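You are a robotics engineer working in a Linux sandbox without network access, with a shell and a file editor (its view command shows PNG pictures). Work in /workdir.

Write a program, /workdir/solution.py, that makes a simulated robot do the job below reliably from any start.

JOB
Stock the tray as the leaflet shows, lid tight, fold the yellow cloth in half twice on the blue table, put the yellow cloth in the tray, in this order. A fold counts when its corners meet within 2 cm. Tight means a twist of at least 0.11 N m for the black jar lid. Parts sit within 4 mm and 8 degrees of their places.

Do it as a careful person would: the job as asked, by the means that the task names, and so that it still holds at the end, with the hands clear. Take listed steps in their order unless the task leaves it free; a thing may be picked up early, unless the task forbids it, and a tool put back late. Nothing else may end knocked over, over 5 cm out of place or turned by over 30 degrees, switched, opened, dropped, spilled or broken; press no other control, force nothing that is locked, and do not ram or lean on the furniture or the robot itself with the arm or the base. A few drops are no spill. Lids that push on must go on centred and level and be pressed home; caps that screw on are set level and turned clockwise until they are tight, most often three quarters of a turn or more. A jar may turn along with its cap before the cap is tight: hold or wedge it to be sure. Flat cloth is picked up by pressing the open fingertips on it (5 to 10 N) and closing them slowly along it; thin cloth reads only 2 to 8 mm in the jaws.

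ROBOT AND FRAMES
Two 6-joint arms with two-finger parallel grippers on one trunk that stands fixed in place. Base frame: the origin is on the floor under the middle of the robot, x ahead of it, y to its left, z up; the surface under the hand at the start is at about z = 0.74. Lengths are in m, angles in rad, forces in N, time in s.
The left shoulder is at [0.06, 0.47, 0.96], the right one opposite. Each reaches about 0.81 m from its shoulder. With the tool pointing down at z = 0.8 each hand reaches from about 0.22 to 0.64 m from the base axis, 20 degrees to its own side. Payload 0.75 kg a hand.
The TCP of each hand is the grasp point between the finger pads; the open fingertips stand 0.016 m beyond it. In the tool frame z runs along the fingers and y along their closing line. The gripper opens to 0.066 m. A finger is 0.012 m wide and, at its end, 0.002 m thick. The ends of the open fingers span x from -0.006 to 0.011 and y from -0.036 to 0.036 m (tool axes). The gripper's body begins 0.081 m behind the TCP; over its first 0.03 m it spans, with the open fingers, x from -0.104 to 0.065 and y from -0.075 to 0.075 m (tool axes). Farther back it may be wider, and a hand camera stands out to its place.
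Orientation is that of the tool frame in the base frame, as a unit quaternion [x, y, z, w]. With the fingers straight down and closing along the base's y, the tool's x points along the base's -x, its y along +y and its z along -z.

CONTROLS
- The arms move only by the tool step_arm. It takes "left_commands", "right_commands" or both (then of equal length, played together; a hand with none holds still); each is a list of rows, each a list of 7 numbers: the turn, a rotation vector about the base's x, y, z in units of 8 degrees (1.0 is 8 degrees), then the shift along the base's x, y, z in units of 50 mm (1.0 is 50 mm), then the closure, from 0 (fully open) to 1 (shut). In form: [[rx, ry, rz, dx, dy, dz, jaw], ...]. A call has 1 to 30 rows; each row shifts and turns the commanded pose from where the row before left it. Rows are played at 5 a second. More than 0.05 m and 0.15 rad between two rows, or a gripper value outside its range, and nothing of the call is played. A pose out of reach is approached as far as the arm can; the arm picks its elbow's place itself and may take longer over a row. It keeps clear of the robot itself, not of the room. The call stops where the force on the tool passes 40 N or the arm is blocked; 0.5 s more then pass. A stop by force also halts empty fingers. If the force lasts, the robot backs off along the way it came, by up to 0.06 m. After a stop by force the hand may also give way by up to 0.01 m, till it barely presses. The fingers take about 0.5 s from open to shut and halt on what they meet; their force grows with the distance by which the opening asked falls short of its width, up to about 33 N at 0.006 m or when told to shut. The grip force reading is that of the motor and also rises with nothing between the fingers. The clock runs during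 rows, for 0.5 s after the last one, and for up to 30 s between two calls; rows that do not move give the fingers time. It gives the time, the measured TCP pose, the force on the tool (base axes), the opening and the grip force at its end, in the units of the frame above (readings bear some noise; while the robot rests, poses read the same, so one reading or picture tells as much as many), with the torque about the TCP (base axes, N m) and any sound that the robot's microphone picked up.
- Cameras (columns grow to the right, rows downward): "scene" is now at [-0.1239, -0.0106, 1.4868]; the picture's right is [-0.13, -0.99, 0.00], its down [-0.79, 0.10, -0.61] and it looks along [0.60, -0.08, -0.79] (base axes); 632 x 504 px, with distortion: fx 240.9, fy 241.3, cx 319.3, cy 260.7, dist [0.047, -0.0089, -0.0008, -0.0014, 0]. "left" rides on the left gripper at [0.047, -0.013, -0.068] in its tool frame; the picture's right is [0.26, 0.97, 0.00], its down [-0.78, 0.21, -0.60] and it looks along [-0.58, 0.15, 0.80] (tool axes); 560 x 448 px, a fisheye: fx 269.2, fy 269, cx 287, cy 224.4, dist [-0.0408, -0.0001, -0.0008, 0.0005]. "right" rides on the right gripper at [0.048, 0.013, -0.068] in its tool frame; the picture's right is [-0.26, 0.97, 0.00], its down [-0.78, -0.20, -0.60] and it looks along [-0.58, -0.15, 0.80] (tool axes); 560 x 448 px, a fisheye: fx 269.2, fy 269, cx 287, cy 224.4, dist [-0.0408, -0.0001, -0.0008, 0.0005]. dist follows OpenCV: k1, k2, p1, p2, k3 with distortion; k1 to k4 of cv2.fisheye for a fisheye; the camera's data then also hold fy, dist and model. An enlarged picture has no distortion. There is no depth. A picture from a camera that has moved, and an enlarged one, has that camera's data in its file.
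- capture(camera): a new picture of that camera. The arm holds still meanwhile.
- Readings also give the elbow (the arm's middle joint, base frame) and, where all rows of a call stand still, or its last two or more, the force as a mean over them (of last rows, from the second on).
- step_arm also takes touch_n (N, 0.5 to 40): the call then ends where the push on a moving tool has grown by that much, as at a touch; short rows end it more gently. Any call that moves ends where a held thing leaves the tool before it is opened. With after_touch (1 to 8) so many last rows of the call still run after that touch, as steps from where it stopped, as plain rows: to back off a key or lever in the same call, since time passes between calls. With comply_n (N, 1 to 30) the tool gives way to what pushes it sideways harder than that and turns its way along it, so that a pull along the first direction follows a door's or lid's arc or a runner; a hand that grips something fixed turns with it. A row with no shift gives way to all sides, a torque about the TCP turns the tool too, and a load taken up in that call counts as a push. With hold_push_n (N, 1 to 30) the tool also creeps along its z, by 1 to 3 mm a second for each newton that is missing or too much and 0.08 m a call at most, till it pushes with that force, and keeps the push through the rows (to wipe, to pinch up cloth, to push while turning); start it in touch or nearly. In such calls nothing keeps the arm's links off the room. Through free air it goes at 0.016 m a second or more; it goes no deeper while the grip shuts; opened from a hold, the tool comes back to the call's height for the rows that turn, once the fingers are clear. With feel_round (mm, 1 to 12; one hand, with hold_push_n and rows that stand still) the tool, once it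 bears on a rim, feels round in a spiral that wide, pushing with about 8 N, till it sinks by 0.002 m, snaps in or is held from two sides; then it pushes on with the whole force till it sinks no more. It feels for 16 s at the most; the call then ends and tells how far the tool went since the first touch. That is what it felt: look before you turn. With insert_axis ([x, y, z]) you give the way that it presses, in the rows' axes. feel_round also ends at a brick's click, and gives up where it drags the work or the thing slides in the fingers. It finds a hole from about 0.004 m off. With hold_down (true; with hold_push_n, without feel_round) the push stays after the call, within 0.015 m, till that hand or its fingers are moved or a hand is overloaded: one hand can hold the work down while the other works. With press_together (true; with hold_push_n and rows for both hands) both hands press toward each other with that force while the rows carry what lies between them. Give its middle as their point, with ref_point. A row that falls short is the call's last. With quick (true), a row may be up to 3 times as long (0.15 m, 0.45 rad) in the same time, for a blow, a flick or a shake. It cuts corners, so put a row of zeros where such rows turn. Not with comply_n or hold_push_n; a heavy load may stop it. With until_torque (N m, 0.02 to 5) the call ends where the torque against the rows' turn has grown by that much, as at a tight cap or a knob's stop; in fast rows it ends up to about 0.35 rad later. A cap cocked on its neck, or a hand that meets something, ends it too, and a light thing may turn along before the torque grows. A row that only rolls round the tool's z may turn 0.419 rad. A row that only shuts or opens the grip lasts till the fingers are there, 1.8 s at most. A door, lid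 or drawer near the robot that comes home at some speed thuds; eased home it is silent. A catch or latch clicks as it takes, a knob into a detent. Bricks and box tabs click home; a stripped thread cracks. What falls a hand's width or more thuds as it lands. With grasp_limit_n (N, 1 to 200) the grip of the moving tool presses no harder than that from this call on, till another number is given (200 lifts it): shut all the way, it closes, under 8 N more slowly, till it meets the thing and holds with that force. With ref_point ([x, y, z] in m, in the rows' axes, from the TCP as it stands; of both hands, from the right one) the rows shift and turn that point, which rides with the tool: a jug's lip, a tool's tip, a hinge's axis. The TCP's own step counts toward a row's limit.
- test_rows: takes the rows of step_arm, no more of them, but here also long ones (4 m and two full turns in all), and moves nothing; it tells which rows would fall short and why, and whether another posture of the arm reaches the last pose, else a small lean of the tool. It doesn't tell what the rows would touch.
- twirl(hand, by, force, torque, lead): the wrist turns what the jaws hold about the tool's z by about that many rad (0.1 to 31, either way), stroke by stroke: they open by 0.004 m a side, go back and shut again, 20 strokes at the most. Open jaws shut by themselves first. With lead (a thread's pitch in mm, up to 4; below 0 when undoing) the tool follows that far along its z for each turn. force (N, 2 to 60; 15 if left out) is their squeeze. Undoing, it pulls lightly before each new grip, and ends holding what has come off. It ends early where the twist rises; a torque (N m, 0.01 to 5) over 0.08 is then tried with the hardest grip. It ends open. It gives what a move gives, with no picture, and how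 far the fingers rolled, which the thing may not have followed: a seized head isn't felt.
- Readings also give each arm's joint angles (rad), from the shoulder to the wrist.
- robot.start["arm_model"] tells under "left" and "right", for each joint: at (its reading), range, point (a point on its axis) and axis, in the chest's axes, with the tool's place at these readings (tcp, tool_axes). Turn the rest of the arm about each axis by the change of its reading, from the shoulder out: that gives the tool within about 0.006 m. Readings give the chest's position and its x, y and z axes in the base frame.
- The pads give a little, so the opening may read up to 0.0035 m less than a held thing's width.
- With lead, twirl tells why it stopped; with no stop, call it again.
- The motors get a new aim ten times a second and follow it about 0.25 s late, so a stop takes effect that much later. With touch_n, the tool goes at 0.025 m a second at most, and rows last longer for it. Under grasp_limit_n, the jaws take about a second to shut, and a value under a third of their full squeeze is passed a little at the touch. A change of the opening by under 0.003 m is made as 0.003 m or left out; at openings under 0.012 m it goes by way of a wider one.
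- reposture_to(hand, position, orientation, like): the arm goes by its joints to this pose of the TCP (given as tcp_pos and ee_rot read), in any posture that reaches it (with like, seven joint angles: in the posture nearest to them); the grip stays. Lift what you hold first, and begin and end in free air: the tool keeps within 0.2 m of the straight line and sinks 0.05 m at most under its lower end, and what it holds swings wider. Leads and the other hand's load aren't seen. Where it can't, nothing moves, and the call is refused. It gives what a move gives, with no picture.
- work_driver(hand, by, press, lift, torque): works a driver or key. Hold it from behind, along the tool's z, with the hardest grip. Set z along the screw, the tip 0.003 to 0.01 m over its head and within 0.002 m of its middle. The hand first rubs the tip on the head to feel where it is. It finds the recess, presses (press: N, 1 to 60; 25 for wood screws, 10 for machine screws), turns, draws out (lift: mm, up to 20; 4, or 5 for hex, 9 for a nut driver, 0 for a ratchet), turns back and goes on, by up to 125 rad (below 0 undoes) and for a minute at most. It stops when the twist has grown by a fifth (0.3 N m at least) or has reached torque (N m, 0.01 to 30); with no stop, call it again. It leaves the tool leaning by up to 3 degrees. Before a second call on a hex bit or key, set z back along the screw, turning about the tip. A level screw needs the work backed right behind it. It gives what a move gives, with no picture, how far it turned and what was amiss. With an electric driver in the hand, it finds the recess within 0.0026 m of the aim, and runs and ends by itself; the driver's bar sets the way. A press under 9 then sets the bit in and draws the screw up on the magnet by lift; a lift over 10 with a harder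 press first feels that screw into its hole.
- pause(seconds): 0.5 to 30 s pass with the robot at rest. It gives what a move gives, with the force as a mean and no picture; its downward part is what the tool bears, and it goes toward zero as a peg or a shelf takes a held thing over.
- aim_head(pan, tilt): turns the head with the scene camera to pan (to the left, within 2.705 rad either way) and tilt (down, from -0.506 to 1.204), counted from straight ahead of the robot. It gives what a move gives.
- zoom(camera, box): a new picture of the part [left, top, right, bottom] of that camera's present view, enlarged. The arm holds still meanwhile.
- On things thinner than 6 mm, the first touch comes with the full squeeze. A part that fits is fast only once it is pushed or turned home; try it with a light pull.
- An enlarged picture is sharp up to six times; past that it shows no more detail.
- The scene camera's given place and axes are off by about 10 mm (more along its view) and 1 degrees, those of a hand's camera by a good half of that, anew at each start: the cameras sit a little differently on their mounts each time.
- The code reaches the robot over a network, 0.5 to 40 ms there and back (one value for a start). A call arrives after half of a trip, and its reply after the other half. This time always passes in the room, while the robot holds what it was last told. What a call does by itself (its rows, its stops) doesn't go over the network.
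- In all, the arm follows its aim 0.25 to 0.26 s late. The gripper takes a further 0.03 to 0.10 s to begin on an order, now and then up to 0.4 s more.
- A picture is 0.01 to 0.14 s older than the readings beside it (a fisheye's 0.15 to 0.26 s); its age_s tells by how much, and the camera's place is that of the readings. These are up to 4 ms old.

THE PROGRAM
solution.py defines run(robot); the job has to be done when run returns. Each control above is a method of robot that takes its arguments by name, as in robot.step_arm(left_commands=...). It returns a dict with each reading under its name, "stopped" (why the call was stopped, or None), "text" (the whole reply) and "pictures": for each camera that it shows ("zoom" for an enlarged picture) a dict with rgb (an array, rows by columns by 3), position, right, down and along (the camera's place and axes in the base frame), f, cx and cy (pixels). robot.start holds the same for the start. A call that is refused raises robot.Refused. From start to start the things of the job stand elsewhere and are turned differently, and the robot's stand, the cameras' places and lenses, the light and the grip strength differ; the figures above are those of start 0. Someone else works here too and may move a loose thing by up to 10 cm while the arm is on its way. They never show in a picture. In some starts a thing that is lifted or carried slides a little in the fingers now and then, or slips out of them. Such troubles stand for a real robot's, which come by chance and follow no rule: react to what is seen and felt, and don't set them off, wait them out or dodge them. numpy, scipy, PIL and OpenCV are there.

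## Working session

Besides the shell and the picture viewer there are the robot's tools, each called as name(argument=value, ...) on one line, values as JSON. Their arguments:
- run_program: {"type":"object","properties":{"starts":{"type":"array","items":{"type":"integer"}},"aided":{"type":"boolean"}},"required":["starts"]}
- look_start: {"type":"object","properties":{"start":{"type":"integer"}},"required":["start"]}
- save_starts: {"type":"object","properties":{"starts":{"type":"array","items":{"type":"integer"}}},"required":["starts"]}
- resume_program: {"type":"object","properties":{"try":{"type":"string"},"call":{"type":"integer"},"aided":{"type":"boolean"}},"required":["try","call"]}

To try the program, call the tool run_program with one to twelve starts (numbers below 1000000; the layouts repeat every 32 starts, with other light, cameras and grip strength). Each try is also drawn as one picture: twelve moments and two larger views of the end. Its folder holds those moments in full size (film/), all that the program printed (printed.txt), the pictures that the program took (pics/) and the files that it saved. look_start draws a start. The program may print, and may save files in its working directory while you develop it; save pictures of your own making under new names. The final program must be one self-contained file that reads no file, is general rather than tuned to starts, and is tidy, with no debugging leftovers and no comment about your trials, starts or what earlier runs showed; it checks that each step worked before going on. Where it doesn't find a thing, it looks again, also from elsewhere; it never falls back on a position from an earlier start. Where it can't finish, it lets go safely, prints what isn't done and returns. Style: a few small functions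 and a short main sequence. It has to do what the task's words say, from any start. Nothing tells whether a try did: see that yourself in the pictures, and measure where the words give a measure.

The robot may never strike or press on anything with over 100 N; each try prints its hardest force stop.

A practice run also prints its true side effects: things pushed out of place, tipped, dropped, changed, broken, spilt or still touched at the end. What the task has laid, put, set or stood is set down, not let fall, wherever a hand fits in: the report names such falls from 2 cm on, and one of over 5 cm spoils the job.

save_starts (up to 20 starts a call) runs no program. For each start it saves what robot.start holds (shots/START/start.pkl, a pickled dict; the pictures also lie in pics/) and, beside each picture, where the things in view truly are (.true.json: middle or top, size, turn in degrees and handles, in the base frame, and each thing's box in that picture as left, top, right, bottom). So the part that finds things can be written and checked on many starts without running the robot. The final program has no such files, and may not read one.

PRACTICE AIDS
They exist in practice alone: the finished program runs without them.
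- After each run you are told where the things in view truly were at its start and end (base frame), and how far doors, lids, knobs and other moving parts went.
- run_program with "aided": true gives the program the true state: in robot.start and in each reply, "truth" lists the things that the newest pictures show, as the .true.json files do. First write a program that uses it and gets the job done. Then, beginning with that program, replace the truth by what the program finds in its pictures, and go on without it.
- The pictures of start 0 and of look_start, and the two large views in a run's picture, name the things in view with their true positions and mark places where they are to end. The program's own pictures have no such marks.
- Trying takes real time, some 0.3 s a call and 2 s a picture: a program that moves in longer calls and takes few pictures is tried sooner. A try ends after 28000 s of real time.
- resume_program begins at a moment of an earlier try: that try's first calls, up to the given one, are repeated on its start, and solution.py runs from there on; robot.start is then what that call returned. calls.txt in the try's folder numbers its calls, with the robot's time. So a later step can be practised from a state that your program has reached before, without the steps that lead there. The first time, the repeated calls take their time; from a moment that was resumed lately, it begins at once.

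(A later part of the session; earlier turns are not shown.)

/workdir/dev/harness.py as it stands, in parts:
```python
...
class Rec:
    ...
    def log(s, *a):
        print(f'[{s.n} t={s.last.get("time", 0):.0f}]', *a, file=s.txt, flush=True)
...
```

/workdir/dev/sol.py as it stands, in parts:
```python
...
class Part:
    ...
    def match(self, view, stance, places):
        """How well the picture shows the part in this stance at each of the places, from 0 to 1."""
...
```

run_program(starts=[0,1,4,6,7,9,10,11,15,16,17,20], aided=true)

```text
start 0: the program ran to its end; ended at 443 s after 301 calls; force stops 0; side effects: trial jar on the floor; trial lid on the floor; trial stick on the floor; trial spray on the floor; trial roller broken; compress cloth is still touched; picture: runs/033_start0/film.png
truly, at the start (base frame, m): white tester jar middle [0.428, 0.024, 0.766], turned -115.0 degrees; tester spray middle [0.358, 0.119, 0.779], turned 15.0 degrees; orange roll-on middle [0.615, 0.052, 0.775], turned -66.0 degrees; massage stick middle [0.475, -0.083, 0.749], turned -88.0 degrees; black jar lid middle [0.501, 0.01, 0.747], turned -99.0 degrees; yellow cloth middle [0.541, 0.269, 0.758], its own corners [[0.503, 0.198, 0.741], [0.442, 0.336, 0.742], [0.588, 0.251, 0.767], [0.619, 0.146, 0.741]], 29% lying open; blue table top [0.546, 0.018, 0.74], turned 90.0 degrees; tray top [0.416, -0.282, 0.746], turned -90.0 degrees; wooden tray middle [0.45, -0.282, 0.755], turned -90.0 degrees; red coupling middle [0.516, 0.572, 0.748], turned 90.0 degrees
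truly, at the end (base frame, m): yellow cloth middle [0.445, 0.063, 0.788], its own corners [[0.314, 0.122, 0.883], [0.459, 0.262, 0.748], [0.395, 0.027, 0.742], [0.473, -0.109, 0.899]], 50% lying open; blue table top [0.546, 0.018, 0.74], turned 90.0 degrees; tray top [0.416, -0.282, 0.746], turned -90.0 degrees; wooden tray middle [0.45, -0.282, 0.755], turned -90.0 degrees; tray leaflet middle [0.736, -0.2, 0.873], turned -89.0 degrees
truly, parts that move: gift box inner wall turns from 90 (shut) to 0 (open) degrees: -0 at the start, -0 to -0 on the way, -0 at the end; gift box right front ear turns from 90 (shut) to 0 (open) degrees: -0 at the start, -0 to -0 on the way, -0 at the end; gift box wall top turns from 90 (shut) to 0 (open) degrees: -0 at the start, -0 to -0 on the way, -0 at the end; gift box front wall turns from 90 (shut) to 0 (open) degrees: -0 at the start, -0 to -0 on the way, -0 at the end
the cloth could not be picked up
the cloth could not be carried

start 1: the program ran to its end; ended at 426 s after 281 calls; force stops 0; side effects: trial jar on the floor; trial lid on the floor; trial stick on the floor; trial spray on the floor; trial roller broken; compress cloth is still touched; picture: runs/033_start1/film.png
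truly, at the start (base frame, m): white tester jar middle [0.428, 0.22, 0.766], turned 163.0 degrees; tester spray middle [0.39, 0.119, 0.779], turned -48.0 degrees; orange roll-on middle [0.472, 0.031, 0.775], turned -25.0 degrees; massage stick middle [0.454, -0.083, 0.749], turned -62.0 degrees; black jar lid middle [0.347, 0.009, 0.747], turned 91.0 degrees; yellow cloth middle [0.548, 0.353, 0.757], its own corners [[0.504, 0.285, 0.741], [0.478, 0.408, 0.769], [0.589, 0.332, 0.768], [0.615, 0.229, 0.742]], 28% lying open; blue table top [0.546, 0.018, 0.74], turned 90.0 degrees; tray top [0.416, -0.282, 0.746], turned -90.0 degrees; wooden tray middle [0.45, -0.282, 0.755], turned -90.0 degrees
truly, at the end (base frame, m): orange roll-on middle [-8.449, 3.441, -59.966], turned -25.0 degrees; yellow cloth middle [0.489, 0.107, 0.75], its own corners [[0.505, 0.27, 0.764], [0.323, 0.095, 0.759], [0.559, -0.083, 0.742], [0.462, 0.08, 0.751]], 55% lying open; blue table top [0.546, 0.018, 0.74], turned 90.0 degrees; tray top [0.416, -0.282, 0.746], turned -90.0 degrees; red coupling middle [0.516, 0.572, 0.748], turned 90.0 degrees; spray carton middle [0.346, -0.56, 0.756], turned -6.0 degrees; yellow plug middle [0.624, 0.573, 0.746], turned 90.0 degrees; soap middle [0.461, -0.56, 0.75], turned -6.0 degrees; nozzle stand middle [0.776, 0.57, 0.853], turned -90.0 degrees; wooden tray middle [0.45, -0.282, 0.755], turned -90.0 degrees; balm tin middle [0.551, -0.565, 0.749], turned -90.0 degrees; gift box inner wall middle [0.446, -0.673, 0.741], turned to -0.0 degrees (shut 90.0, open 0.0); gift box right front ear middle [0.326, -0.726, 0.741], turned to -0.0 degrees (shut 90.0, open 0.0); gift box wall top middle [0.446, -0.7, 0.741], turned to -0.0 degrees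 (shut 90.0, open 0.0); blue coupling middle [0.461, 0.672, 0.748], turned 90.0 degrees; tray leaflet middle [0.729, -0.145, 0.873], turned -92.0 degrees
truly, parts that move: gift box inner wall turns from 90 (shut) to 0 (open) degrees: -0 at the start, -0 to -0 on the way, -0 at the end; gift box right front ear turns from 90 (shut) to 0 (open) degrees: -0 at the start, -0 to -0 on the way, -0 at the end; gift box wall top turns from 90 (shut) to 0 (open) degrees: -0 at the start, -0 to -0 on the way, -0 at the end; gift box front wall turns from 90 (shut) to 0 (open) degrees: -0 at the start, -0 to -0 on the way, -0 at the end
practice time is up

start 4: the program ran to its end; ended at 372 s after 243 calls; force stops 0; side effects: trial lid on the floor; trial stick on the floor; trial spray on the floor; trial roller broken; compress cloth is still touched; picture: runs/033_start4/film.png
truly, at the start (base frame, m): white tester jar middle [0.551, -0.107, 0.766], turned 162.0 degrees; tester spray middle [0.302, 0.171, 0.779], turned -117.0 degrees; orange roll-on middle [0.328, 0.053, 0.775], turned 97.0 degrees; massage stick middle [0.358, -0.083, 0.749], turned -127.0 degrees; black jar lid middle [0.455, 0.05, 0.747], turned 119.0 degrees; yellow cloth middle [0.563, 0.325, 0.756], its own corners [[0.498, 0.278, 0.741], [0.511, 0.428, 0.742], [0.619, 0.298, 0.756], [0.587, 0.2, 0.741]], 31% lying open; blue table top [0.546, 0.018, 0.74], turned 90.0 degrees; tray top [0.416, -0.282, 0.746], turned -90.0 degrees; wooden tray middle [0.45, -0.282, 0.755], turned -90.0 degrees; tray leaflet middle [0.732, -0.202, 0.873], turned -90.0 degrees
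truly, at the end (base frame, m): yellow cloth middle [0.393, -0.004, 0.766], its own corners [[0.429, -0.045, 0.757], [0.241, 0.024, 0.753], [0.276, 0.119, 0.741], [0.519, 0.074, 0.87]], 48% lying open; blue table top [0.546, 0.018, 0.74], turned 90.0 degrees; tray top [0.416, -0.282, 0.746], turned -90.0 degrees; wooden tray middle [0.45, -0.282, 0.755], turned -90.0 degrees; tray leaflet middle [0.732, -0.202, 0.873], turned -90.0 degrees
truly, parts that move: gift box inner wall turns from 90 (shut) to 0 (open) degrees: -0 at the start, -0 to -0 on the way, -0 at the end; gift box right front ear turns from 90 (shut) to 0 (open) degrees: -0 at the start, -0 to -0 on the way, -0 at the end; gift box wall top turns from 90 (shut) to 0 (open) degrees: -0 at the start, -0 to -0 on the way, -0 at the end; gift box front wall turns from 90 (shut) to 0 (open) degrees: -0 at the start, -0 to -0 on the way, -0 at the end
the cloth did not lie flat

start 6: the program ran to its end; ended at 491 s after 320 calls; force stops 1, the hardest at 40 N; side effects: trial lid on the floor; trial stick on the floor; trial spray on the floor; trial roller on the floor; picture: runs/033_start6/film.png
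truly, at the start (base frame, m): white tester jar middle [0.568, -0.085, 0.766], turned 90.0 degrees; tester spray middle [0.434, 0.092, 0.779], turned -26.0 degrees; orange roll-on middle [0.378, 0.063, 0.775], turned 120.0 degrees; massage stick middle [0.479, -0.067, 0.749], turned -75.0 degrees; black jar lid middle [0.475, 0.018, 0.747], turned -103.0 degrees; yellow cloth middle [0.518, 0.277, 0.756], its own corners [[0.502, 0.188, 0.743], [0.412, 0.301, 0.765], [0.566, 0.277, 0.767], [0.656, 0.215, 0.742]], 31% lying open; blue table top [0.546, 0.018, 0.74], turned 90.0 degrees; tray top [0.416, -0.282, 0.746], turned -90.0 degrees; wooden tray middle [0.45, -0.282, 0.755], turned -90.0 degrees
truly, at the end (base frame, m): white tester jar middle [0.014, -0.194, 0.068], turned 117.0 degrees; orange roll-on middle [0.228, 0.231, 0.01], turned -68.0 degrees; yellow cloth middle [0.418, -0.27, 0.751], its own corners [[0.496, -0.192, 0.75], [0.505, -0.211, 0.754], [0.502, -0.208, 0.754], [0.488, -0.192, 0.758]], 26% lying open; blue table top [0.546, 0.018, 0.74], turned 90.0 degrees; tray top [0.416, -0.282, 0.746], turned -90.0 degrees; spray carton middle [0.346, -0.56, 0.756], turned -6.0 degrees; soap middle [0.461, -0.56, 0.75], turned -6.0 degrees; wooden tray middle [0.45, -0.282, 0.755], turned -90.0 degrees; red coupling middle [0.516, 0.572, 0.748], turned 90.0 degrees; gift box inner wall middle [0.446, -0.673, 0.741], turned to -0.0 degrees (shut 90.0, open 0.0); balm tin middle [0.551, -0.565, 0.749], turned -90.0 degrees; gift box right front ear middle [0.326, -0.726, 0.741], turned to -0.0 degrees (shut 90.0, open 0.0); blue coupling middle [0.461, 0.672, 0.748], turned 90.0 degrees; gift box wall top middle [0.446, -0.7, 0.741], turned to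 -0.0 degrees (shut 90.0, open 0.0); gift box front wall middle [0.446, -0.727, 0.741], turned to -0.0 degrees (shut 90.0, open 0.0)
truly, parts that move: gift box inner wall turns from 90 (shut) to 0 (open) degrees: -0 at the start, -0 to -0 on the way, -0 at the end; gift box right front ear turns from 90 (shut) to 0 (open) degrees: -0 at the start, -0 to -0 on the way, -0 at the end; gift box wall top turns from 90 (shut) to 0 (open) degrees: -0 at the start, -0 to -0 on the way, -0 at the end; gift box front wall turns from 90 (shut) to 0 (open) degrees: -0 at the start, -0 to -0 on the way, -0 at the end

start 7: the program ran to its end; ended at 547 s after 362 calls; force stops 0; side effects: trial lid on the floor; trial stick on the floor; trial roller on the floor; picture: runs/033_start7/film.png
truly, at the start (base frame, m): white tester jar middle [0.506, -0.073, 0.766], turned -52.0 degrees; tester spray middle [0.513, 0.01, 0.779], turned -72.0 degrees; orange roll-on middle [0.417, 0.1, 0.775], turned 151.0 degrees; massage stick middle [0.414, -0.114, 0.749], turned -78.0 degrees; black jar lid middle [0.638, 0.079, 0.747], turned -127.0 degrees; yellow cloth middle [0.512, 0.324, 0.758], its own corners [[0.459, 0.263, 0.741], [0.446, 0.414, 0.742], [0.565, 0.296, 0.762], [0.548, 0.196, 0.741]], 26% lying open; tray top [0.416, -0.282, 0.746], turned -90.0 degrees; wooden tray middle [0.45, -0.282, 0.755], turned -90.0 degrees; tray leaflet middle [0.741, -0.202, 0.873], turned -90.0 degrees
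truly, at the end (base frame, m): white tester jar middle [0.121, -0.148, 0.068], turned -74.0 degrees; tester spray middle [0.202, 0.031, 0.061], turned 178.0 degrees; massage stick middle [0.096, -0.23, 0.01], turned 168.0 degrees; yellow cloth middle [0.414, -0.278, 0.75], its own corners [[0.488, -0.2, 0.747], [0.485, -0.197, 0.749], [0.487, -0.196, 0.756], [0.49, -0.208, 0.761]], 26% lying open; blue table top [0.546, 0.018, 0.74], turned 90.0 degrees; tray top [0.416, -0.282, 0.746], turned -90.0 degrees; spray carton middle [0.346, -0.56, 0.756], turned -6.0 degrees; soap middle [0.461, -0.56, 0.75], turned -6.0 degrees; wooden tray middle [0.45, -0.282, 0.755], turned -90.0 degrees; red coupling middle [0.516, 0.572, 0.748], turned 90.0 degrees; gift box inner wall middle [0.446, -0.673, 0.741], turned to -0.0 degrees (shut 90.0, open 0.0); balm tin middle [0.551, -0.565, 0.749], turned -90.0 degrees; gift box right front ear middle [0.326, -0.726, 0.741], turned to -0.0 degrees (shut 90.0, open 0.0); blue coupling middle [0.461, 0.672, 0.748], turned 90.0 degrees; gift box wall top middle [0.446, -0.7, 0.741], turned to -0.0 degrees (shut 90.0, open 0.0); gift box front wall middle [0.446, -0.727, 0.741], turned to -0.0 degrees (shut 90.0, open 0.0)
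truly, parts that move: gift box inner wall turns from 90 (shut) to 0 (open) degrees: -0 at the start, -0 to -0 on the way, -0 at the end; gift box right front ear turns from 90 (shut) to 0 (open) degrees: -0 at the start, -0 to -0 on the way, -0 at the end; gift box wall top turns from 90 (shut) to 0 (open) degrees: -0 at the start, -0 to -0 on the way, -0 at the end; gift box front wall turns from 90 (shut) to 0 (open) degrees: -0 at the start, -0 to -0 on the way, -0 at the end

start 9: the program ran to its end; ended at 490 s after 332 calls; force stops 0; side effects: trial jar on the floor; trial lid on the floor; trial spray on the floor; trial roller on the floor; picture: runs/033_start9/film.png
truly, at the start (base frame, m): white tester jar middle [0.433, 0.078, 0.766], turned -57.0 degrees; tester spray middle [0.511, -0.054, 0.779], turned 33.0 degrees; orange roll-on middle [0.507, 0.097, 0.775], turned 170.0 degrees; massage stick middle [0.355, -0.115, 0.749], turned -87.0 degrees; black jar lid middle [0.35, -0.015, 0.747], turned -45.0 degrees; yellow cloth middle [0.519, 0.363, 0.757], its own corners [[0.469, 0.302, 0.741], [0.438, 0.446, 0.742], [0.581, 0.344, 0.768], [0.581, 0.221, 0.741]], 32% lying open; blue table top [0.546, 0.018, 0.74], turned 90.0 degrees; tray top [0.416, -0.282, 0.746], turned -90.0 degrees; wooden tray middle [0.45, -0.282, 0.755], turned -90.0 degrees; tray leaflet middle [0.733, -0.19, 0.873], turned -93.0 degrees
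truly, at the end (base frame, m): orange roll-on middle [0.562, 0.054, 0.01], turned -44.0 degrees; yellow cloth middle [0.408, -0.27, 0.751], its own corners [[0.484, -0.199, 0.764], [0.479, -0.193, 0.754], [0.479, -0.187, 0.756], [0.467, -0.189, 0.759]], 26% lying open; blue table top [0.546, 0.018, 0.74], turned 90.0 degrees; tray top [0.416, -0.282, 0.746], turned -90.0 degrees; spray carton middle [0.346, -0.56, 0.756], turned -6.0 degrees; soap middle [0.461, -0.56, 0.75], turned -6.0 degrees; wooden tray middle [0.45, -0.282, 0.755], turned -90.0 degrees; red coupling middle [0.516, 0.572, 0.748], turned 90.0 degrees; balm tin middle [0.551, -0.565, 0.749], turned -90.0 degrees; gift box inner wall middle [0.446, -0.673, 0.741], turned to -0.0 degrees (shut 90.0, open 0.0); gift box right front ear middle [0.326, -0.726, 0.741], turned to -0.0 degrees (shut 90.0, open 0.0); blue coupling middle [0.461, 0.672, 0.748], turned 90.0 degrees; gift box wall top middle [0.446, -0.7, 0.741], turned to -0.0 degrees (shut 90.0, open 0.0); gift box front wall middle [0.446, -0.727, 0.741], turned to -0.0 degrees (shut 90.0, open 0.0)
truly, parts that move: gift box inner wall turns from 90 (shut) to 0 (open) degrees: -0 at the start, -0 to -0 on the way, -0 at the end; gift box right front ear turns from 90 (shut) to 0 (open) degrees: -0 at the start, -0 to -0 on the way, -0 at the end; gift box wall top turns from 90 (shut) to 0 (open) degrees: -0 at the start, -0 to -0 on the way, -0 at the end; gift box front wall turns from 90 (shut) to 0 (open) degrees: -0 at the start, -0 to -0 on the way, -0 at the end

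start 10: the program ran to its end; ended at 635 s after 409 calls; force stops 0; side effects: trial jar on the floor; trial lid on the floor; trial stick on the floor; trial spray on the floor; trial roller broken; picture: runs/033_start10/film.png
truly, at the start (base frame, m): white tester jar middle [0.53, 0.08, 0.766], turned -144.0 degrees; tester spray middle [0.336, 0.063, 0.779], turned -10.0 degrees; orange roll-on middle [0.479, 0.159, 0.775], turned -95.0 degrees; massage stick middle [0.374, -0.119, 0.749], turned -88.0 degrees; black jar lid middle [0.42, 0.078, 0.747], turned 63.0 degrees; yellow cloth middle [0.557, 0.35, 0.758], its own corners [[0.497, 0.296, 0.741], [0.508, 0.428, 0.767], [0.593, 0.324, 0.776], [0.591, 0.228, 0.742]], 26% lying open; blue table top [0.546, 0.018, 0.74], turned 90.0 degrees; tray top [0.416, -0.282, 0.746], turned -90.0 degrees; wooden tray middle [0.45, -0.282, 0.755], turned -90.0 degrees; tray leaflet middle [0.73, -0.184, 0.873], turned -89.0 degrees
truly, at the end (base frame, m): orange roll-on middle [-8.45, 3.451, -59.965], turned -96.0 degrees; yellow cloth middle [0.41, -0.272, 0.752], its own corners [[0.477, -0.185, 0.748], [0.471, -0.212, 0.761], [0.478, -0.197, 0.755], [0.471, -0.184, 0.748]], 25% lying open; blue table top [0.546, 0.018, 0.74], turned 90.0 degrees; tray top [0.416, -0.282, 0.746], turned -90.0 degrees; spray carton middle [0.346, -0.56, 0.756], turned -6.0 degrees; soap middle [0.461, -0.56, 0.75], turned -6.0 degrees; wooden tray middle [0.45, -0.282, 0.755], turned -90.0 degrees; red coupling middle [0.516, 0.572, 0.748], turned 90.0 degrees; gift box inner wall middle [0.446, -0.673, 0.741], turned to -0.0 degrees (shut 90.0, open 0.0); balm tin middle [0.551, -0.565, 0.749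], turned -90.0 degrees; blue coupling middle [0.461, 0.672, 0.748], turned 90.0 degrees; gift box right front ear middle [0.325, -0.726, 0.741], turned to -0.0 degrees (shut 90.0, open 0.0); gift box wall top middle [0.446, -0.7, 0.741], turned to -0.0 degrees (shut 90.0, open 0.0); gift box front wall middle [0.446, -0.728, 0.741], turned to -0.0 degrees (shut 90.0, open 0.0)
truly, parts that move: gift box inner wall turns from 90 (shut) to 0 (open) degrees: -0 at the start, -0 to -0 on the way, -0 at the end; gift box right front ear turns from 90 (shut) to 0 (open) degrees: -0 at the start, -0 to -0 on the way, -0 at the end; gift box wall top turns from 90 (shut) to 0 (open) degrees: -0 at the start, -0 to -0 on the way, -0 at the end; gift box front wall turns from 90 (shut) to 0 (open) degrees: -0 at the start, -0 to -0 on the way, -0 at the end
the cloth could not be carried

start 11: the program ran to its end; ended at 377 s after 250 calls; force stops 1, the hardest at 40 N; side effects: trial jar on the floor; trial lid on the floor; trial spray on the floor; trial roller broken; compress cloth is still touched; picture: runs/033_start11/film.png
truly, at the start (base frame, m): white tester jar middle [0.469, 0.085, 0.766], turned -35.0 degrees; tester spray middle [0.563, 0.013, 0.779], turned 95.0 degrees; orange roll-on middle [0.508, -0.128, 0.775], turned -154.0 degrees; massage stick middle [0.363, -0.04, 0.749], turned -94.0 degrees; black jar lid middle [0.382, 0.143, 0.747], turned -176.0 degrees; yellow cloth middle [0.57, 0.308, 0.757], its own corners [[0.504, 0.264, 0.741], [0.556, 0.415, 0.744], [0.585, 0.276, 0.767], [0.592, 0.162, 0.743]], 29% lying open; blue table top [0.546, 0.018, 0.74], turned 90.0 degrees; tray top [0.416, -0.282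, 0.746], turned -90.0 degrees; wooden tray middle [0.45, -0.282, 0.755], turned -90.0 degrees
truly, at the end (base frame, m): massage stick middle [0.435, 0.176, 0.75], turned 95.0 degrees; yellow cloth middle [0.397, -0.002, 0.765], its own corners [[0.416, -0.014, 0.744], [0.522, 0.077, 0.88], [0.301, 0.147, 0.741], [0.221, -0.05, 0.731]], 52% lying open; blue table top [0.546, 0.018, 0.74], turned 90.0 degrees; tray top [0.416, -0.282, 0.746], turned -90.0 degrees; wooden tray middle [0.45, -0.282, 0.755], turned -90.0 degrees; tray leaflet middle [0.748, -0.197, 0.873], turned -89.0 degrees
truly, parts that move: gift box inner wall turns from 90 (shut) to 0 (open) degrees: -0 at the start, -0 to -0 on the way, -0 at the end; gift box right front ear turns from 90 (shut) to 0 (open) degrees: -0 at the start, -0 to -0 on the way, -0 at the end; gift box wall top turns from 90 (shut) to 0 (open) degrees: -0 at the start, -0 to -0 on the way, -0 at the end; gift box front wall turns from 90 (shut) to 0 (open) degrees: -0 at the start, -0 to -0 on the way, -0 at the end
the cloth did not lie flat

start 15: the program ran to its end; ended at 467 s after 313 calls; force stops 1, the hardest at 40 N; side effects: trial jar on the floor; trial lid on the floor; trial spray on the floor; trial roller broken; picture: runs/033_start15/film.png
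truly, at the start (base frame, m): white tester jar middle [0.372, 0.169, 0.766], turned 59.0 degrees; tester spray middle [0.615, 0.053, 0.779], turned 109.0 degrees; orange roll-on middle [0.391, 0.055, 0.775], turned -76.0 degrees; massage stick middle [0.471, -0.04, 0.749], turned -98.0 degrees; black jar lid middle [0.305, -0.01, 0.747], turned 37.0 degrees; yellow cloth middle [0.559, 0.315, 0.756], its own corners [[0.497, 0.262, 0.741], [0.506, 0.425, 0.742], [0.609, 0.279, 0.759], [0.608, 0.175, 0.741]], 30% lying open; blue table top [0.546, 0.018, 0.74], turned 90.0 degrees; tray top [0.416, -0.282, 0.746], turned -90.0 degrees; wooden tray middle [0.45, -0.282, 0.755], turned -90.0 degrees; tray leaflet middle [0.744, -0.205, 0.873], turned -92.0 degrees
truly, at the end (base frame, m): white tester jar middle [0.56, 0.331, 0.022], turned 109.0 degrees; orange roll-on middle [-8.451, 3.447, -59.965], turned -76.0 degrees; massage stick middle [0.46, -0.065, 0.75], turned 62.0 degrees; yellow cloth middle [0.398, -0.272, 0.751], its own corners [[0.478, -0.211, 0.751], [0.45, -0.198, 0.761], [0.48, -0.196, 0.747], [0.48, -0.21, 0.755]], 27% lying open; blue table top [0.546, 0.018, 0.74], turned 90.0 degrees; tray top [0.416, -0.282, 0.746], turned -90.0 degrees; spray carton middle [0.346, -0.56, 0.756], turned -6.0 degrees; soap middle [0.461, -0.56, 0.75], turned -6.0 degrees; wooden tray middle [0.45, -0.282, 0.755], turned -90.0 degrees; red coupling middle [0.516, 0.572, 0.748], turned 90.0 degrees; balm tin middle [0.551, -0.565, 0.749], turned -90.0 degrees; gift box inner wall middle [0.446, -0.673, 0.741], turned to -0.0 degrees (shut 90.0, open 0.0); blue coupling middle [0.461, 0.672, 0.748], turned 90.0 degrees; gift box right front ear middle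 [0.326, -0.726, 0.741], turned to -0.0 degrees (shut 90.0, open 0.0); gift box wall top middle [0.446, -0.7, 0.741], turned to -0.0 degrees (shut 90.0, open 0.0)
truly, parts that move: gift box inner wall turns from 90 (shut) to 0 (open) degrees: -0 at the start, -0 to -0 on the way, -0 at the end; gift box right front ear turns from 90 (shut) to 0 (open) degrees: -0 at the start, -0 to -0 on the way, -0 at the end; gift box wall top turns from 90 (shut) to 0 (open) degrees: -0 at the start, -0 to -0 on the way, -0 at the end; gift box front wall turns from 90 (shut) to 0 (open) degrees: -0 at the start, -0 to -0 on the way, -0 at the end

start 16: the program ran to its end; ended at 554 s after 371 calls; force stops 0; side effects: trial lid on the floor; trial spray on the floor; trial roller broken; picture: runs/033_start16/film.png
truly, at the start (base frame, m): white tester jar middle [0.555, -0.018, 0.766], turned -40.0 degrees; tester spray middle [0.482, -0.07, 0.779], turned -114.0 degrees; orange roll-on middle [0.466, 0.108, 0.775], turned -169.0 degrees; massage stick middle [0.361, -0.092, 0.749], turned -118.0 degrees; black jar lid middle [0.437, 0.038, 0.747], turned -38.0 degrees; yellow cloth middle [0.528, 0.27, 0.756], its own corners [[0.458, 0.225, 0.743], [0.499, 0.365, 0.742], [0.58, 0.241, 0.757], [0.546, 0.135, 0.745]], 29% lying open; blue table top [0.546, 0.018, 0.74], turned 90.0 degrees; tray top [0.416, -0.282, 0.746], turned -90.0 degrees; wooden tray middle [0.45, -0.282, 0.755], turned -90.0 degrees; tray leaflet middle [0.736, -0.192, 0.873], turned -93.0 degrees
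truly, at the end (base frame, m): orange roll-on middle [-8.454, 3.449, -59.965], turned -168.0 degrees; massage stick middle [0.218, -0.071, 0.055], turned -26.0 degrees; yellow cloth middle [0.413, -0.259, 0.75], its own corners [[0.488, -0.183, 0.747], [0.486, -0.182, 0.75], [0.486, -0.177, 0.757], [0.494, -0.192, 0.759]], 26% lying open; blue table top [0.546, 0.018, 0.74], turned 90.0 degrees; tray top [0.416, -0.282, 0.746], turned -90.0 degrees; spray carton middle [0.346, -0.56, 0.756], turned -6.0 degrees; soap middle [0.461, -0.56, 0.75], turned -6.0 degrees; wooden tray middle [0.45, -0.282, 0.755], turned -90.0 degrees; red coupling middle [0.516, 0.572, 0.748], turned 90.0 degrees; balm tin middle [0.551, -0.565, 0.749], turned -90.0 degrees; gift box inner wall middle [0.446, -0.673, 0.741], turned to -0.0 degrees (shut 90.0, open 0.0); blue coupling middle [0.461, 0.672, 0.748], turned 90.0 degrees; gift box right front ear middle [0.325, -0.726, 0.741], turned to -0.0 degrees (shut 90.0, open 0.0); gift box wall top middle [0.446, -0.7, 0.741], turned to -0.0 degrees (shut 90.0, open 0.0); gift box front wall middle [0.446, -0.728, 0.741], turned to -0.0 degrees (shut 90.0, open 0.0)
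truly, parts that move: gift box inner wall turns from 90 (shut) to 0 (open) degrees: -0 at the start, -0 to -0 on the way, -0 at the end; gift box right front ear turns from 90 (shut) to 0 (open) degrees: -0 at the start, -0 to -0 on the way, -0 at the end; gift box wall top turns from 90 (shut) to 0 (open) degrees: -0 at the start, -0 to -0 on the way, -0 at the end; gift box front wall turns from 90 (shut) to 0 (open) degrees: -0 at the start, -0 to -0 on the way, -0 at the end

start 17: the program ran to its end; ended at 415 s after 272 calls; force stops 0; side effects: trial jar on the floor; trial lid on the floor; trial spray on the floor; trial roller on the floor; compress cloth is still touched; picture: runs/033_start17/film.png
truly, at the start (base frame, m): white tester jar middle [0.355, -0.017, 0.766], turned -62.0 degrees; tester spray middle [0.395, 0.083, 0.779], turned 4.0 degrees; orange roll-on middle [0.525, -0.053, 0.775], turned 78.0 degrees; massage stick middle [0.408, -0.086, 0.749], turned -76.0 degrees; black jar lid middle [0.523, 0.029, 0.747], turned 117.0 degrees; yellow cloth middle [0.566, 0.311, 0.759], its own corners [[0.493, 0.277, 0.742], [0.515, 0.412, 0.742], [0.612, 0.283, 0.766], [0.571, 0.196, 0.741]], 28% lying open; blue table top [0.546, 0.018, 0.74], turned 90.0 degrees; tray top [0.416, -0.282, 0.746], turned -90.0 degrees; wooden tray middle [0.45, -0.282, 0.755], turned -90.0 degrees
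truly, at the end (base frame, m): orange roll-on middle [0.572, -0.188, 0.01], turned 78.0 degrees; massage stick middle [0.012, -0.188, 0.055], turned -86.0 degrees; black jar lid middle [0.134, 0.232, 0.007], turned -100.0 degrees; yellow cloth middle [0.478, 0.04, 0.745], its own corners [[0.593, -0.11, 0.765], [0.59, 0.148, 0.773], [0.372, 0.225, 0.746], [0.306, -0.073, 0.741]], 80% lying open; blue table top [0.546, 0.018, 0.74], turned 90.0 degrees; tray top [0.416, -0.282, 0.746], turned -90.0 degrees; spray carton middle [0.346, -0.56, 0.756], turned -6.0 degrees; soap middle [0.461, -0.56, 0.75], turned -6.0 degrees; tray leaflet middle [0.732, -0.183, 0.873], turned -89.0 degrees; wooden tray middle [0.45, -0.282, 0.755], turned -90.0 degrees; balm tin middle [0.551, -0.565, 0.749], turned -90.0 degrees; gift box inner wall middle [0.446, -0.673, 0.741], turned to -0.0 degrees (shut 90.0, open 0.0); red coupling middle [0.516, 0.572, 0.748], turned 90.0 degrees; gift box right front ear middle [0.325, -0.726, 0.741], turned to -0.0 degrees (shut 90.0, open 0.0); gift box wall top middle [0.446, -0.7, 0.741], turned to -0.0 degrees (shut 90.0, open 0.0); gift box front wall middle [0.446, -0.728, 0.741], turned to -0.0 degrees (shut 90.0, open 0.0)
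truly, parts that move: gift box inner wall turns from 90 (shut) to 0 (open) degrees: -0 at the start, -0 to -0 on the way, -0 at the end; gift box right front ear turns from 90 (shut) to 0 (open) degrees: -0 at the start, -0 to -0 on the way, -0 at the end; gift box wall top turns from 90 (shut) to 0 (open) degrees: -0 at the start, -0 to -0 on the way, -0 at the end; gift box front wall turns from 90 (shut) to 0 (open) degrees: -0 at the start, -0 to -0 on the way, -0 at the end
practice time is up

start 20: the program ran to its end; ended at 459 s after 291 calls; force stops 0; side effects: trial jar on the floor; trial lid on the floor; trial spray on the floor; trial roller broken; compress cloth is still touched; picture: runs/033_start20/film.png
truly, at the start (base frame, m): white tester jar middle [0.48, 0.061, 0.766], turned -20.0 degrees; tester spray middle [0.389, 0.111, 0.779], turned -164.0 degrees; orange roll-on middle [0.375, -0.005, 0.775], turned 151.0 degrees; massage stick middle [0.503, -0.119, 0.749], turned -104.0 degrees; black jar lid middle [0.546, -0.047, 0.747], turned -119.0 degrees; yellow cloth middle [0.527, 0.377, 0.758], its own corners [[0.468, 0.322, 0.741], [0.461, 0.465, 0.742], [0.565, 0.34, 0.77], [0.551, 0.245, 0.741]], 28% lying open; blue table top [0.546, 0.018, 0.74], turned 90.0 degrees; tray top [0.416, -0.282, 0.746], turned -90.0 degrees; wooden tray middle [0.45, -0.282, 0.755], turned -90.0 degrees
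truly, at the end (base frame, m): massage stick middle [0.508, -0.041, 0.75], turned 101.0 degrees; yellow cloth middle [0.427, 0.01, 0.774], its own corners [[0.32, 0.131, 0.743], [0.516, 0.055, 0.875], [0.514, 0.065, 0.862], [0.276, 0.077, 0.741]], 40% lying open; blue table top [0.546, 0.018, 0.74], turned 90.0 degrees; tray top [0.416, -0.282, 0.746], turned -90.0 degrees; wooden tray middle [0.45, -0.282, 0.755], turned -90.0 degrees; tray leaflet middle [0.742, -0.183, 0.873], turned -89.0 degrees
truly, parts that move: gift box inner wall turns from 90 (shut) to 0 (open) degrees: -0 at the start, -0 to -0 on the way, -0 at the end; gift box right front ear turns from 90 (shut) to 0 (open) degrees: -0 at the start, -0 to -0 on the way, -0 at the end; gift box wall top turns from 90 (shut) to 0 (open) degrees: -0 at the start, -0 to -0 on the way, -0 at the end; gift box front wall turns from 90 (shut) to 0 (open) degrees: -0 at the start, -0 to -0 on the way, -0 at the end
the cloth did not lie flat
```

```bash
cd /workdir && cat > dev/lays.py <<'E'
import sys,glob,re,numpy as np
from numpy import array
np.set_printoptions(precision=0,suppress=True,linewidth=200)
for d in sorted(glob.glob(f'/workdir/runs/{sys.argv[1]}_start*'),key=lambda s:int(s.split('start')[1])):
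    lay=None;out=[]
    for l in open(d+'/log.txt'):
        if '] variant' in l: lay=None; var=l.split('variant')[1].strip()
        if '] trouble' in l: print(d[-8:],l.strip()[:80])
        m=re.match(r'\[(\d+) t=(\d+)\] snap (\w+) \((\[\[.*?\]\]), ([\d.]+)\)',l)
        if m:
            name,c=m.group(3),np.array(eval(m.group(4)))*1000
            if name=='lay' and lay is None: lay=c
            if name=='turned':
                top=np.argsort(-lay[:,2])[:2]; bot=[k for k in range(4) if k not in top]
                nt,ft=sorted(top,key=lambda k:c[k,0]); nb,fb=sorted(bot,key=lambda k:c[k,0]); print(d[-8:],var)
            if name in('turned','gathered','fold2','patted','stow1','stow2','end'):
                two=max(np.linalg.norm(c[i,:2]-c[j,:2]) for i in range(4) for j in range(4)); three=max(np.linalg.norm(c[i]-c[j]) for i in range(4) for j in range(4))
                print(f'  {m.group(1)} {name:9s} near',c[nt]-c[nb],' far',c[ft]-c[fb],' n-f',(c[nt]+c[nb]-c[ft]-c[fb])/2,*((round(two),round(three)) if two<99 else ()),re.findall(r'\), (0\.\d+)\)',l)[1:])
        m=re.match(r'\[(\d+) t=(\d+)\] (hang|laid) (\(.*?\)) \((\[\[.*?\]\]), ([\d.]+)\)',l)
        if m:
            c=np.array(eval(m.group(5)))*1000
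            if m.group(3)=='hang': h=c[ft]-c[fb]
            else: print(f'  {m.group(1)} {m.group(4):28s} hang',h,'laid',c[ft]-c[fb],'skew',round((c[nb]-(c[ft]+c[fb])/2)[1]),'near',c[nt]-c[nb] if np.linalg.norm(c[nt]-c[nb])>35 else '')
E
python3 dev/lays.py 033
```

```text
3_start0 [198 t=283] trouble the cloth could not be picked up
3_start0 [300 t=443] trouble the cloth could not be carried
3_start1 [280 t=426] trouble practice time is up
3_start4 {'limit': 400, 'span': 0.034, 'stow': 0.05}
  173 turned    near [4. 2. 6.]  far [11. -7. 17.]  n-f [-308.   -8.   -6.] []
  200 gathered  near [18. -2. 25.]  far [11. -7. 16.]  n-f [-290.  -10.    6.] ['0.0028']
  205 (0, 0, 'edge', 0)            hang [25. 33. -5.] laid [  0.  41. -16.] skew -76 near [ 54. 124.  87.]
  210 (0.02, 0, 'deep', 0)         hang [-6. 66. 15.] laid [ 21.  74. -14.] skew -105 near [ 71. 123. 106.]
  215 (0.02, 0, 'shallow', 0)      hang [ 3. 65. 15.] laid [ 18.  66. -14.] skew -113 near [ 76. 129. 104.]
  220 (0.02, 0, 'edge', 0.008)     hang [-12.  50.  13.] laid [ 18.  64. -14.] skew -107 near [ 75. 111. 104.]
  225 (0.02, 35, 'edge', 0)        hang [13. 66. 11.] laid [ 18.  69. -13.] skew -102 near [ 76. 117. 105.]
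  230 (0.04, 0, 'edge', 0)         hang [-30.  77.  27.] laid [ 63. 132.  -5.] skew -121 near [ 94. 118. 120.]
  235 (0.02, 0, 'edge', 0)         hang [ -9. 108.  16.] laid [ 27.  95. -15.] skew -104 near [ 80. 128. 101.]
  240 (0.03, 0, 'edge', 0)         hang [-67.  56.  19.] laid [ 35.  95. -12.] skew -116 near [ 90. 119. 113.]
3_start4 [242 t=372] trouble the cloth did not lie flat
3_start6 {'limit': 400, 'span': 0.034, 'stow': 0.05}
  205 turned    near [6. 1. 7.]  far [ 5. -8. 14.]  n-f [-310.   -8.   -4.] []
  232 gathered  near [2. 4. 7.]  far [ 4. -8. 12.]  n-f [-277.  -12.   14.] ['0.0083']
  237 (0.02, 0, 'deep', 0)         hang [21. 12.  0.] laid [  1.  14. -17.] skew -45 near 
  242 (0.02, 0, 'shallow', 0)      hang [12. 15.  0.] laid [  6.  21. -17.] skew -16 near 
  247 (0.02, 0, 'edge', 0)         hang [10. 15. -3.] laid [ 59.   4. -16.] skew -19 near 
  252 (0.02, 0, 'edge', 0.008)     hang [22. 14.  1.] laid [ -1.  14. -17.] skew -47 near 
  257 (0, 0, 'edge', 0)            hang [12. 17. -3.] laid [ -1.  16. -18.] skew 2 near 
  262 (0.02, 35, 'edge', 0)        hang [14. 21. -2.] laid [ -4.  15. -17.] skew -38 near 
  267 (0.04, 0, 'edge', 0)         hang [-6. 37.  5.] laid [ -6.  17. -22.] skew -56 near 
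  272 (0.03, 0, 'edge', 0)         hang [20. 27. -8.] laid [ -7.  17. -19.] skew -56 near 
  281 fold2     near [3. 6. 1.]  far [ -1.  10. -11.]  n-f [ 4.  5. 11.] 14 18 []
  298 patted    near [4. 5. 0.]  far [ 5.  9. -1.]  n-f [6. 7. 6.] 17 18 []
  311 stow1     near [ 6.  3. -1.]  far [ 5.  9. -2.]  n-f [8. 7. 6.] 18 19 []
  313 stow2     near [6. 2. 0.]  far [ 6.  8. -4.]  n-f [12.  6.  4.] 21 21 []
  315 stow2     near [ 5. -3.  0.]  far [10.  0. -4.]  n-f [12. -8.  3.] 22 22 []
  317 stow2     near [ 3. -3.  0.]  far [ 9.  1. -8.]  n-f [ 12. -18.   0.] 26 26 []
  320 end       near [ 3. -3.  0.]  far [ 8.  0. -8.]  n-f [ 12. -18.   0.] 25 26 []
3_start7 {'limit': 400, 'span': 0.034, 'stow': 0.036}
  245 turned    near [ 4. -3.  7.]  far [-1. -3.  6.]  n-f [-310.  -13.    6.] []
  272 gathered  near [ 6. -1.  2.]  far [-1. -2.  5.]  n-f [-276.  -12.   12.] ['0.0065']
  277 (0.04, 0, 'edge', 0)         hang [ 1. 38.  7.] laid [57. 19. 15.] skew -14 near 
  282 (0, 0, 'edge', 0)            hang [20. 11.  5.] laid [ 3.  3. -5.] skew 18 near 
  287 (0.02, 0, 'edge', 0)         hang [21. 10.  0.] laid [ 80. -62.   0.] skew 8 near 
  292 (0.02, 0, 'deep', 0)         hang [32. 11.  1.] laid [ 1.  4. -5.] skew -31 near 
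  297 (0.02, 0, 'edge', 0.008)     hang [48. 19. -2.] laid [ 2.  5. -6.] skew -36 near 
  302 (0.02, 35, 'edge', 0)        hang [33.  8. -4.] laid [ 0.  2. -6.] skew -31 near 
  307 (0.02, 0, 'shallow', 0)      hang [44. 12. -3.] laid [ 21.   0. -18.] skew -19 near 
  312 (0.03, 0, 'edge', 0)         hang [29. 16.  2.] laid [ 2.  3. -5.] skew -48 near 
  321 fold2     near [ 3. -2.  8.]  far [ 2.  3. -1.]  n-f [-4. -0. 12.] 6 18 []
  339 patted    near [ 3. -1.  6.]  far [ 2.  3. -1.]  n-f [-4.  0. 10.] 6 13 []
  353 stow1     near [10.  0.  6.]  far [ 3.  3. -1.]  n-f [ 2.  0. 10.] 10 15 []
  355 stow2     near [10.  0.  6.]  far [ 3.  2. -1.]  n-f [ 2.  0. 10.] 10 16 []
  357 stow2     near [ 5. -9.  5.]  far [ 4. -1. -1.]  n-f [ 2. -2. 11.] 10 16 []
  359 stow2     near [  3. -13.   5.]  far [ 3. -2. -2.]  n-f [ 2. -4. 10.] 13 17 []
  362 end       near [  3. -12.   5.]  far [ 3. -3. -2.]  n-f [ 2. -4. 10.] 12 17 []
3_start9 {'limit': 400, 'span': 0.049, 'stow': 0.036}
  216 turned    near [ 7.  4. 17.]  far [ 6. -6. -7.]  n-f [-312.  -13.    2.] []
  243 gathered  near [-3.  5.  7.]  far [ 4. -5. -4.]  n-f [-264.  -15.   12.] ['0.0025']
  248 (0.02, 0, 'shallow', 0)      hang [ 0. 22.  3.] laid [10.  3. -2.] skew -62 near 
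  253 (0.02, 35, 'edge', 0)        hang [5. 2. 2.] laid [ 5.  2. -2.] skew -49 near 
  258 (0, 0, 'edge', 0)            hang [ 7. -2.  3.] laid [ 4.  1. -1.] skew -26 near 
  263 (0.02, 0, 'deep', 0)         hang [9. 6. 6.] laid [ 4.  0. -1.] skew -48 near 
  268 (0.04, 0, 'edge', 0)         hang [13. -6.  5.] laid [  1. -85.   0.] skew 2 near 
  273 (0.02, 0, 'edge', 0.008)     hang [ 22. -13.  -5.] laid [ 47. -37.  -9.] skew -42 near 
  278 (0.02, 0, 'edge', 0)         hang [10. -8.  9.] laid [  5.   2. -16.] skew -59 near 
  283 (0.03, 0, 'edge', 0)         hang [ 15. -11.   4.] laid [  5.   2. -13.] skew -65 near 
  292 fold2     near [-3.  8.  5.]  far [ 9.  0. -4.]  n-f [ 0. -3.  4.] 9 11 []
  309 patted    near [ 2. 18. -1.]  far [ 8. -2. -1.]  n-f [-5. -8.  3.] 19 19 []
  323 stow1     near [ 4. 19. -2.]  far [ 7. -1. -1.]  n-f [-4. -8.  2.] 19 20 []
  325 stow2     near [ 6. 18. -2.]  far [ 7. -1. -2.]  n-f [-2. -8.  3.] 19 19 []
  327 stow2     near [16.  8. -2.]  far [ 5. -6. -1.]  n-f [-8. -3.  2.] 18 19 []
  329 stow2     near [ 17. -10.   4.]  far [ 0. -6. -2.]  n-f [-4. -4.  6.] 20 20 []
  332 end       near [ 17. -10.   5.]  far [ 0. -6. -2.]  n-f [-4. -4.  6.] 20 20 []
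_start10 [141 t=209] trouble the cloth could not be carried
_start10 {'limit': 400, 'span': 0.049, 'stow': 0.05}
  294 turned    near [ 5. -1. 16.]  far [ 1. -4.  1.]  n-f [-310.  -10.    2.] []
  320 gathered  near [1. 4. 4.]  far [ 2. -5.  0.]  n-f [-262.  -14.   13.] ['0.0078']
  325 (0.02, 0, 'deep', 0)         hang [ 1. 10. -2.] laid [-1.  4.  1.] skew -57 near 
  330 (0.04, 0, 'edge', 0)         hang [ 4.  2. -2.] laid [4. 7. 5.] skew -64 near 
  335 (0.02, 0, 'shallow', 0)      hang [ 5.  2. -4.] laid [3. 6. 5.] skew -64 near 
  340 (0.02, 35, 'edge', 0)        hang [15. -7. -6.] laid [2. 4. 3.] skew -59 near 
  345 (0.02, 0, 'edge', 0.008)     hang [ 13. -22.  -6.] laid [5. 5. 2.] skew -58 near 
  350 (0.02, 0, 'edge', 0)         hang [13. -5. -4.] laid [5. 7. 3.] skew -52 near 
  355 (0, 0, 'edge', 0)            hang [ 7.  2. -1.] laid [2. 5. 2.] skew -32 near 
  360 (0.03, 0, 'edge', 0)         hang [19. -9. -6.] laid [4. 7. 3.] skew -66 near 
  369 fold2     near [0. 2. 6.]  far [9. 7. 4.]  n-f [ 4. -4. 13.] 11 20 []
  386 patted    near [ 9. -9.  8.]  far [11.  6.  2.]  n-f [ 7. -6.  8.] 19 23 []
  400 stow1     near [13. -8.  8.]  far [10.  6.  2.]  n-f [ 8. -6.  9.] 20 25 []
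  402 stow2     near [ 12. -10.   7.]  far [10.  6.  2.]  n-f [ 8. -8. 10.] 21 26 []
  404 stow2     near [  1. -15.   7.]  far [11. -3.  2.]  n-f [  1. -11.  10.] 21 25 []
  406 stow2     near [ -7. -15.   6.]  far [ 6. -1.  0.]  n-f [  0. -20.  10.] 28 31 []
  409 end       near [ -7. -15.   6.]  far [ 6. -1.  0.]  n-f [  0. -20.  10.] 28 31 []
_start11 {'limit': 400, 'span': 0.034, 'stow': 0.036}
  180 turned    near [11. -2.  9.]  far [ 4. -5.  4.]  n-f [-308.  -16.   -8.] []
  207 gathered  near [15. -3. 21.]  far [ 4. -6.  4.]  n-f [-290.  -12.   -2.] ['0.0028']
  212 (0.02, 0, 'edge', 0.008)     hang [ 32. 138.  45.] laid [ 73. 156.  12.] skew -74 near [100.  84. 124.]
  217 (0.02, 0, 'edge', 0)         hang [ 43. 161.  46.] laid [ 93. 167.  12.] skew -62 near [108. 106. 112.]
  222 (0.02, 0, 'shallow', 0)      hang [-56. 149.  25.] laid [ 72. 180.  10.] skew -64 near [110. 102. 110.]
  227 (0.04, 0, 'edge', 0)         hang [-47. 150.  57.] laid [100. 249.  11.] skew -64 near [131. 100. 132.]
  232 (0.02, 35, 'edge', 0)        hang [ 36. 196.  51.] laid [ 67. 219.  12.] skew -48 near [109. 109. 123.]
  237 (0, 0, 'edge', 0)            hang [ 12. 146.  20.] laid [ 45. 168.  -4.] skew -19 near [ 80. 118. 114.]
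  242 (0.02, 0, 'deep', 0)         hang [ 15. 174.  47.] laid [ 70. 180.  12.] skew -55 near [100.  95. 126.]
  247 (0.03, 0, 'edge', 0)         hang [ 41. 197.  56.] laid [ 78. 197.  13.] skew -62 near [106.  91. 136.]
_start11 [249 t=376] trouble the cloth did not lie flat
_start15 {'limit': 400, 'span': 0.049, 'stow': 0.036}
  198 turned    near [ 5. -3.  8.]  far [ 3. -8. 22.]  n-f [-304.    2.   -4.] []
  224 gathered  near [ 2. -5.  6.]  far [-2. -2. 21.]  n-f [-278.   -6.   12.] ['0.0024']
  229 (0.04, 0, 'edge', 0)         hang [ 53. -18.   0.] laid [ 13.  26. -15.] skew -70 near 
  234 (0, 0, 'edge', 0)            hang [ 9. 24.  5.] laid [  4.  27. -16.] skew -2 near 
  239 (0.02, 0, 'edge', 0)         hang [10. 29.  8.] laid [  7.  27. -16.] skew -46 near 
  244 (0.02, 0, 'shallow', 0)      hang [ 8. 28.  7.] laid [ 55.  23. -15.] skew -36 near 
  249 (0.02, 0, 'deep', 0)         hang [48. 25. 11.] laid [  9.  27. -16.] skew -48 near 
  254 (0.02, 0, 'edge', 0.008)     hang [32. 26.  9.] laid [  8.  29. -16.] skew -48 near 
  259 (0.02, 35, 'edge', 0)        hang [42. 30.  9.] laid [  9.  27. -16.] skew -50 near 
  264 (0.03, 0, 'edge', 0)         hang [34. 27. 10.] laid [ 12.  28. -16.] skew -66 near 
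  273 fold2     near [-5.  2.  4.]  far [  9.  29. -16.]  n-f [ 6.  8. -4.] 30 34 []
  290 patted    near [-12.   2.   0.]  far [  7.  29. -15.]  n-f [12.  8. -6.] 30 33 []
  304 stow1     near [-7.  2.  2.]  far [  4.  30. -14.]  n-f [12.  9. -4.] 30 33 []
  306 stow2     near [-4.  3.  3.]  far [  8.  29. -14.]  n-f [15.  8. -4.] 30 33 []
  308 stow2     near [1. 3. 4.]  far [ 25.  16. -14.]  n-f [16. -4. -3.] 30 33 []
  310 stow2     near [2. 1. 4.]  far [ 30.   2. -14.]  n-f [ 14. -14.  -1.] 32 33 []
  313 end       near [2. 1. 4.]  far [ 30.   2. -14.]  n-f [ 14. -14.  -1.] 32 33 []
_start16 {'limit': 400, 'span': 0.034, 'stow': 0.05}
  257 turned    near [ 8.  6. 15.]  far [ 0. -1.  9.]  n-f [-309.  -16.    3.] []
  283 gathered  near [ 1. 10.  3.]  far [ 1. -1.  9.]  n-f [-273.  -16.   15.] ['0.0056']
  288 (0, 0, 'edge', 0)            hang [35. 14. -4.] laid [ -1.  12. -18.] skew 2 near 
  293 (0.02, 35, 'edge', 0)        hang [29. 11. -7.] laid [ -4.   9. -21.] skew -38 near 
  298 (0.04, 0, 'edge', 0)         hang [19. 29.  0.] laid [  1.  17. -23.] skew -64 near 
  303 (0.02, 0, 'deep', 0)         hang [ 35.  37. -10.] laid [ -3.  10. -21.] skew -43 near 
  308 (0.02, 0, 'shallow', 0)      hang [ 41.  22. -10.] laid [ -2.  14. -26.] skew -26 near 
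  313 (0.02, 0, 'edge', 0.008)     hang [22. 24. -4.] laid [ -3.  11. -22.] skew -40 near 
  318 (0.02, 0, 'edge', 0)         hang [22. 30. -6.] laid [ -4.  11. -23.] skew -34 near 
  323 (0.03, 0, 'edge', 0)         hang [26. 30. -4.] laid [ -3.  12. -22.] skew -55 near 
  332 fold2     near [10. 10.  0.]  far [ 0.  3. -2.]  n-f [-5.  0. 16.] 14 21 []
  349 patted    near [ 9. 10.  4.]  far [ 1.  2. -2.]  n-f [-6.  2.  8.] 13 14 []
  362 stow1     near [12.  8.  4.]  far [ 2.  2. -2.]  n-f [-5.  2.  8.] 14 15 []
  364 stow2     near [15.  6.  4.]  far [ 2.  2. -2.]  n-f [-4.  2.  8.] 16 17 []
  366 stow2     near [14. -7.  4.]  far [ 2.  1. -2.]  n-f [-1.  4.  8.] 16 16 []
  368 stow2     near [  8. -15.   2.]  far [ 2. -1. -3.]  n-f [ 3. -2. 10.] 17 17 []
  371 end       near [  8. -15.   2.]  far [ 2. -1. -3.]  n-f [ 3. -2. 10.] 17 17 []
_start17 [271 t=415] trouble practice time is up
_start20 {'limit': 400, 'span': 0.049, 'stow': 0.05}
  221 turned    near [ -1. -12.   7.]  far [-3. -6.  3.]  n-f [-310.  -10.    5.] []
  248 gathered  near [  3. -12.  12.]  far [-6. -3.  3.]  n-f [-262.  -16.   12.] ['0.0031']
  253 (0.02, 0, 'shallow', 0)      hang [52. 53. 35.] laid [45. 62.  0.] skew -11 near 
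  258 (0.02, 0, 'deep', 0)         hang [28. 59. 38.] laid [39. 54.  1.] skew -20 near 
  263 (0.02, 0, 'edge', 0)         hang [22. 59. 38.] laid [42. 57.  0.] skew -18 near 
  268 (0.02, 0, 'edge', 0.008)     hang [27. 55. 40.] laid [41. 58.  0.] skew -25 near 
  273 (0.02, 35, 'edge', 0)        hang [35. 51. 32.] laid [37. 54.  1.] skew -17 near 
  278 (0.04, 0, 'edge', 0)         hang [37. 50. 41.] laid [45. 51.  2.] skew -56 near 
  283 (0, 0, 'edge', 0)            hang [24. 65. 33.] laid [36. 65.  2.] skew 20 near 
  288 (0.03, 0, 'edge', 0)         hang [26. 54. 42.] laid [44. 54.  2.] skew -38 near 
_start20 [290 t=459] trouble the cloth did not lie flat
```

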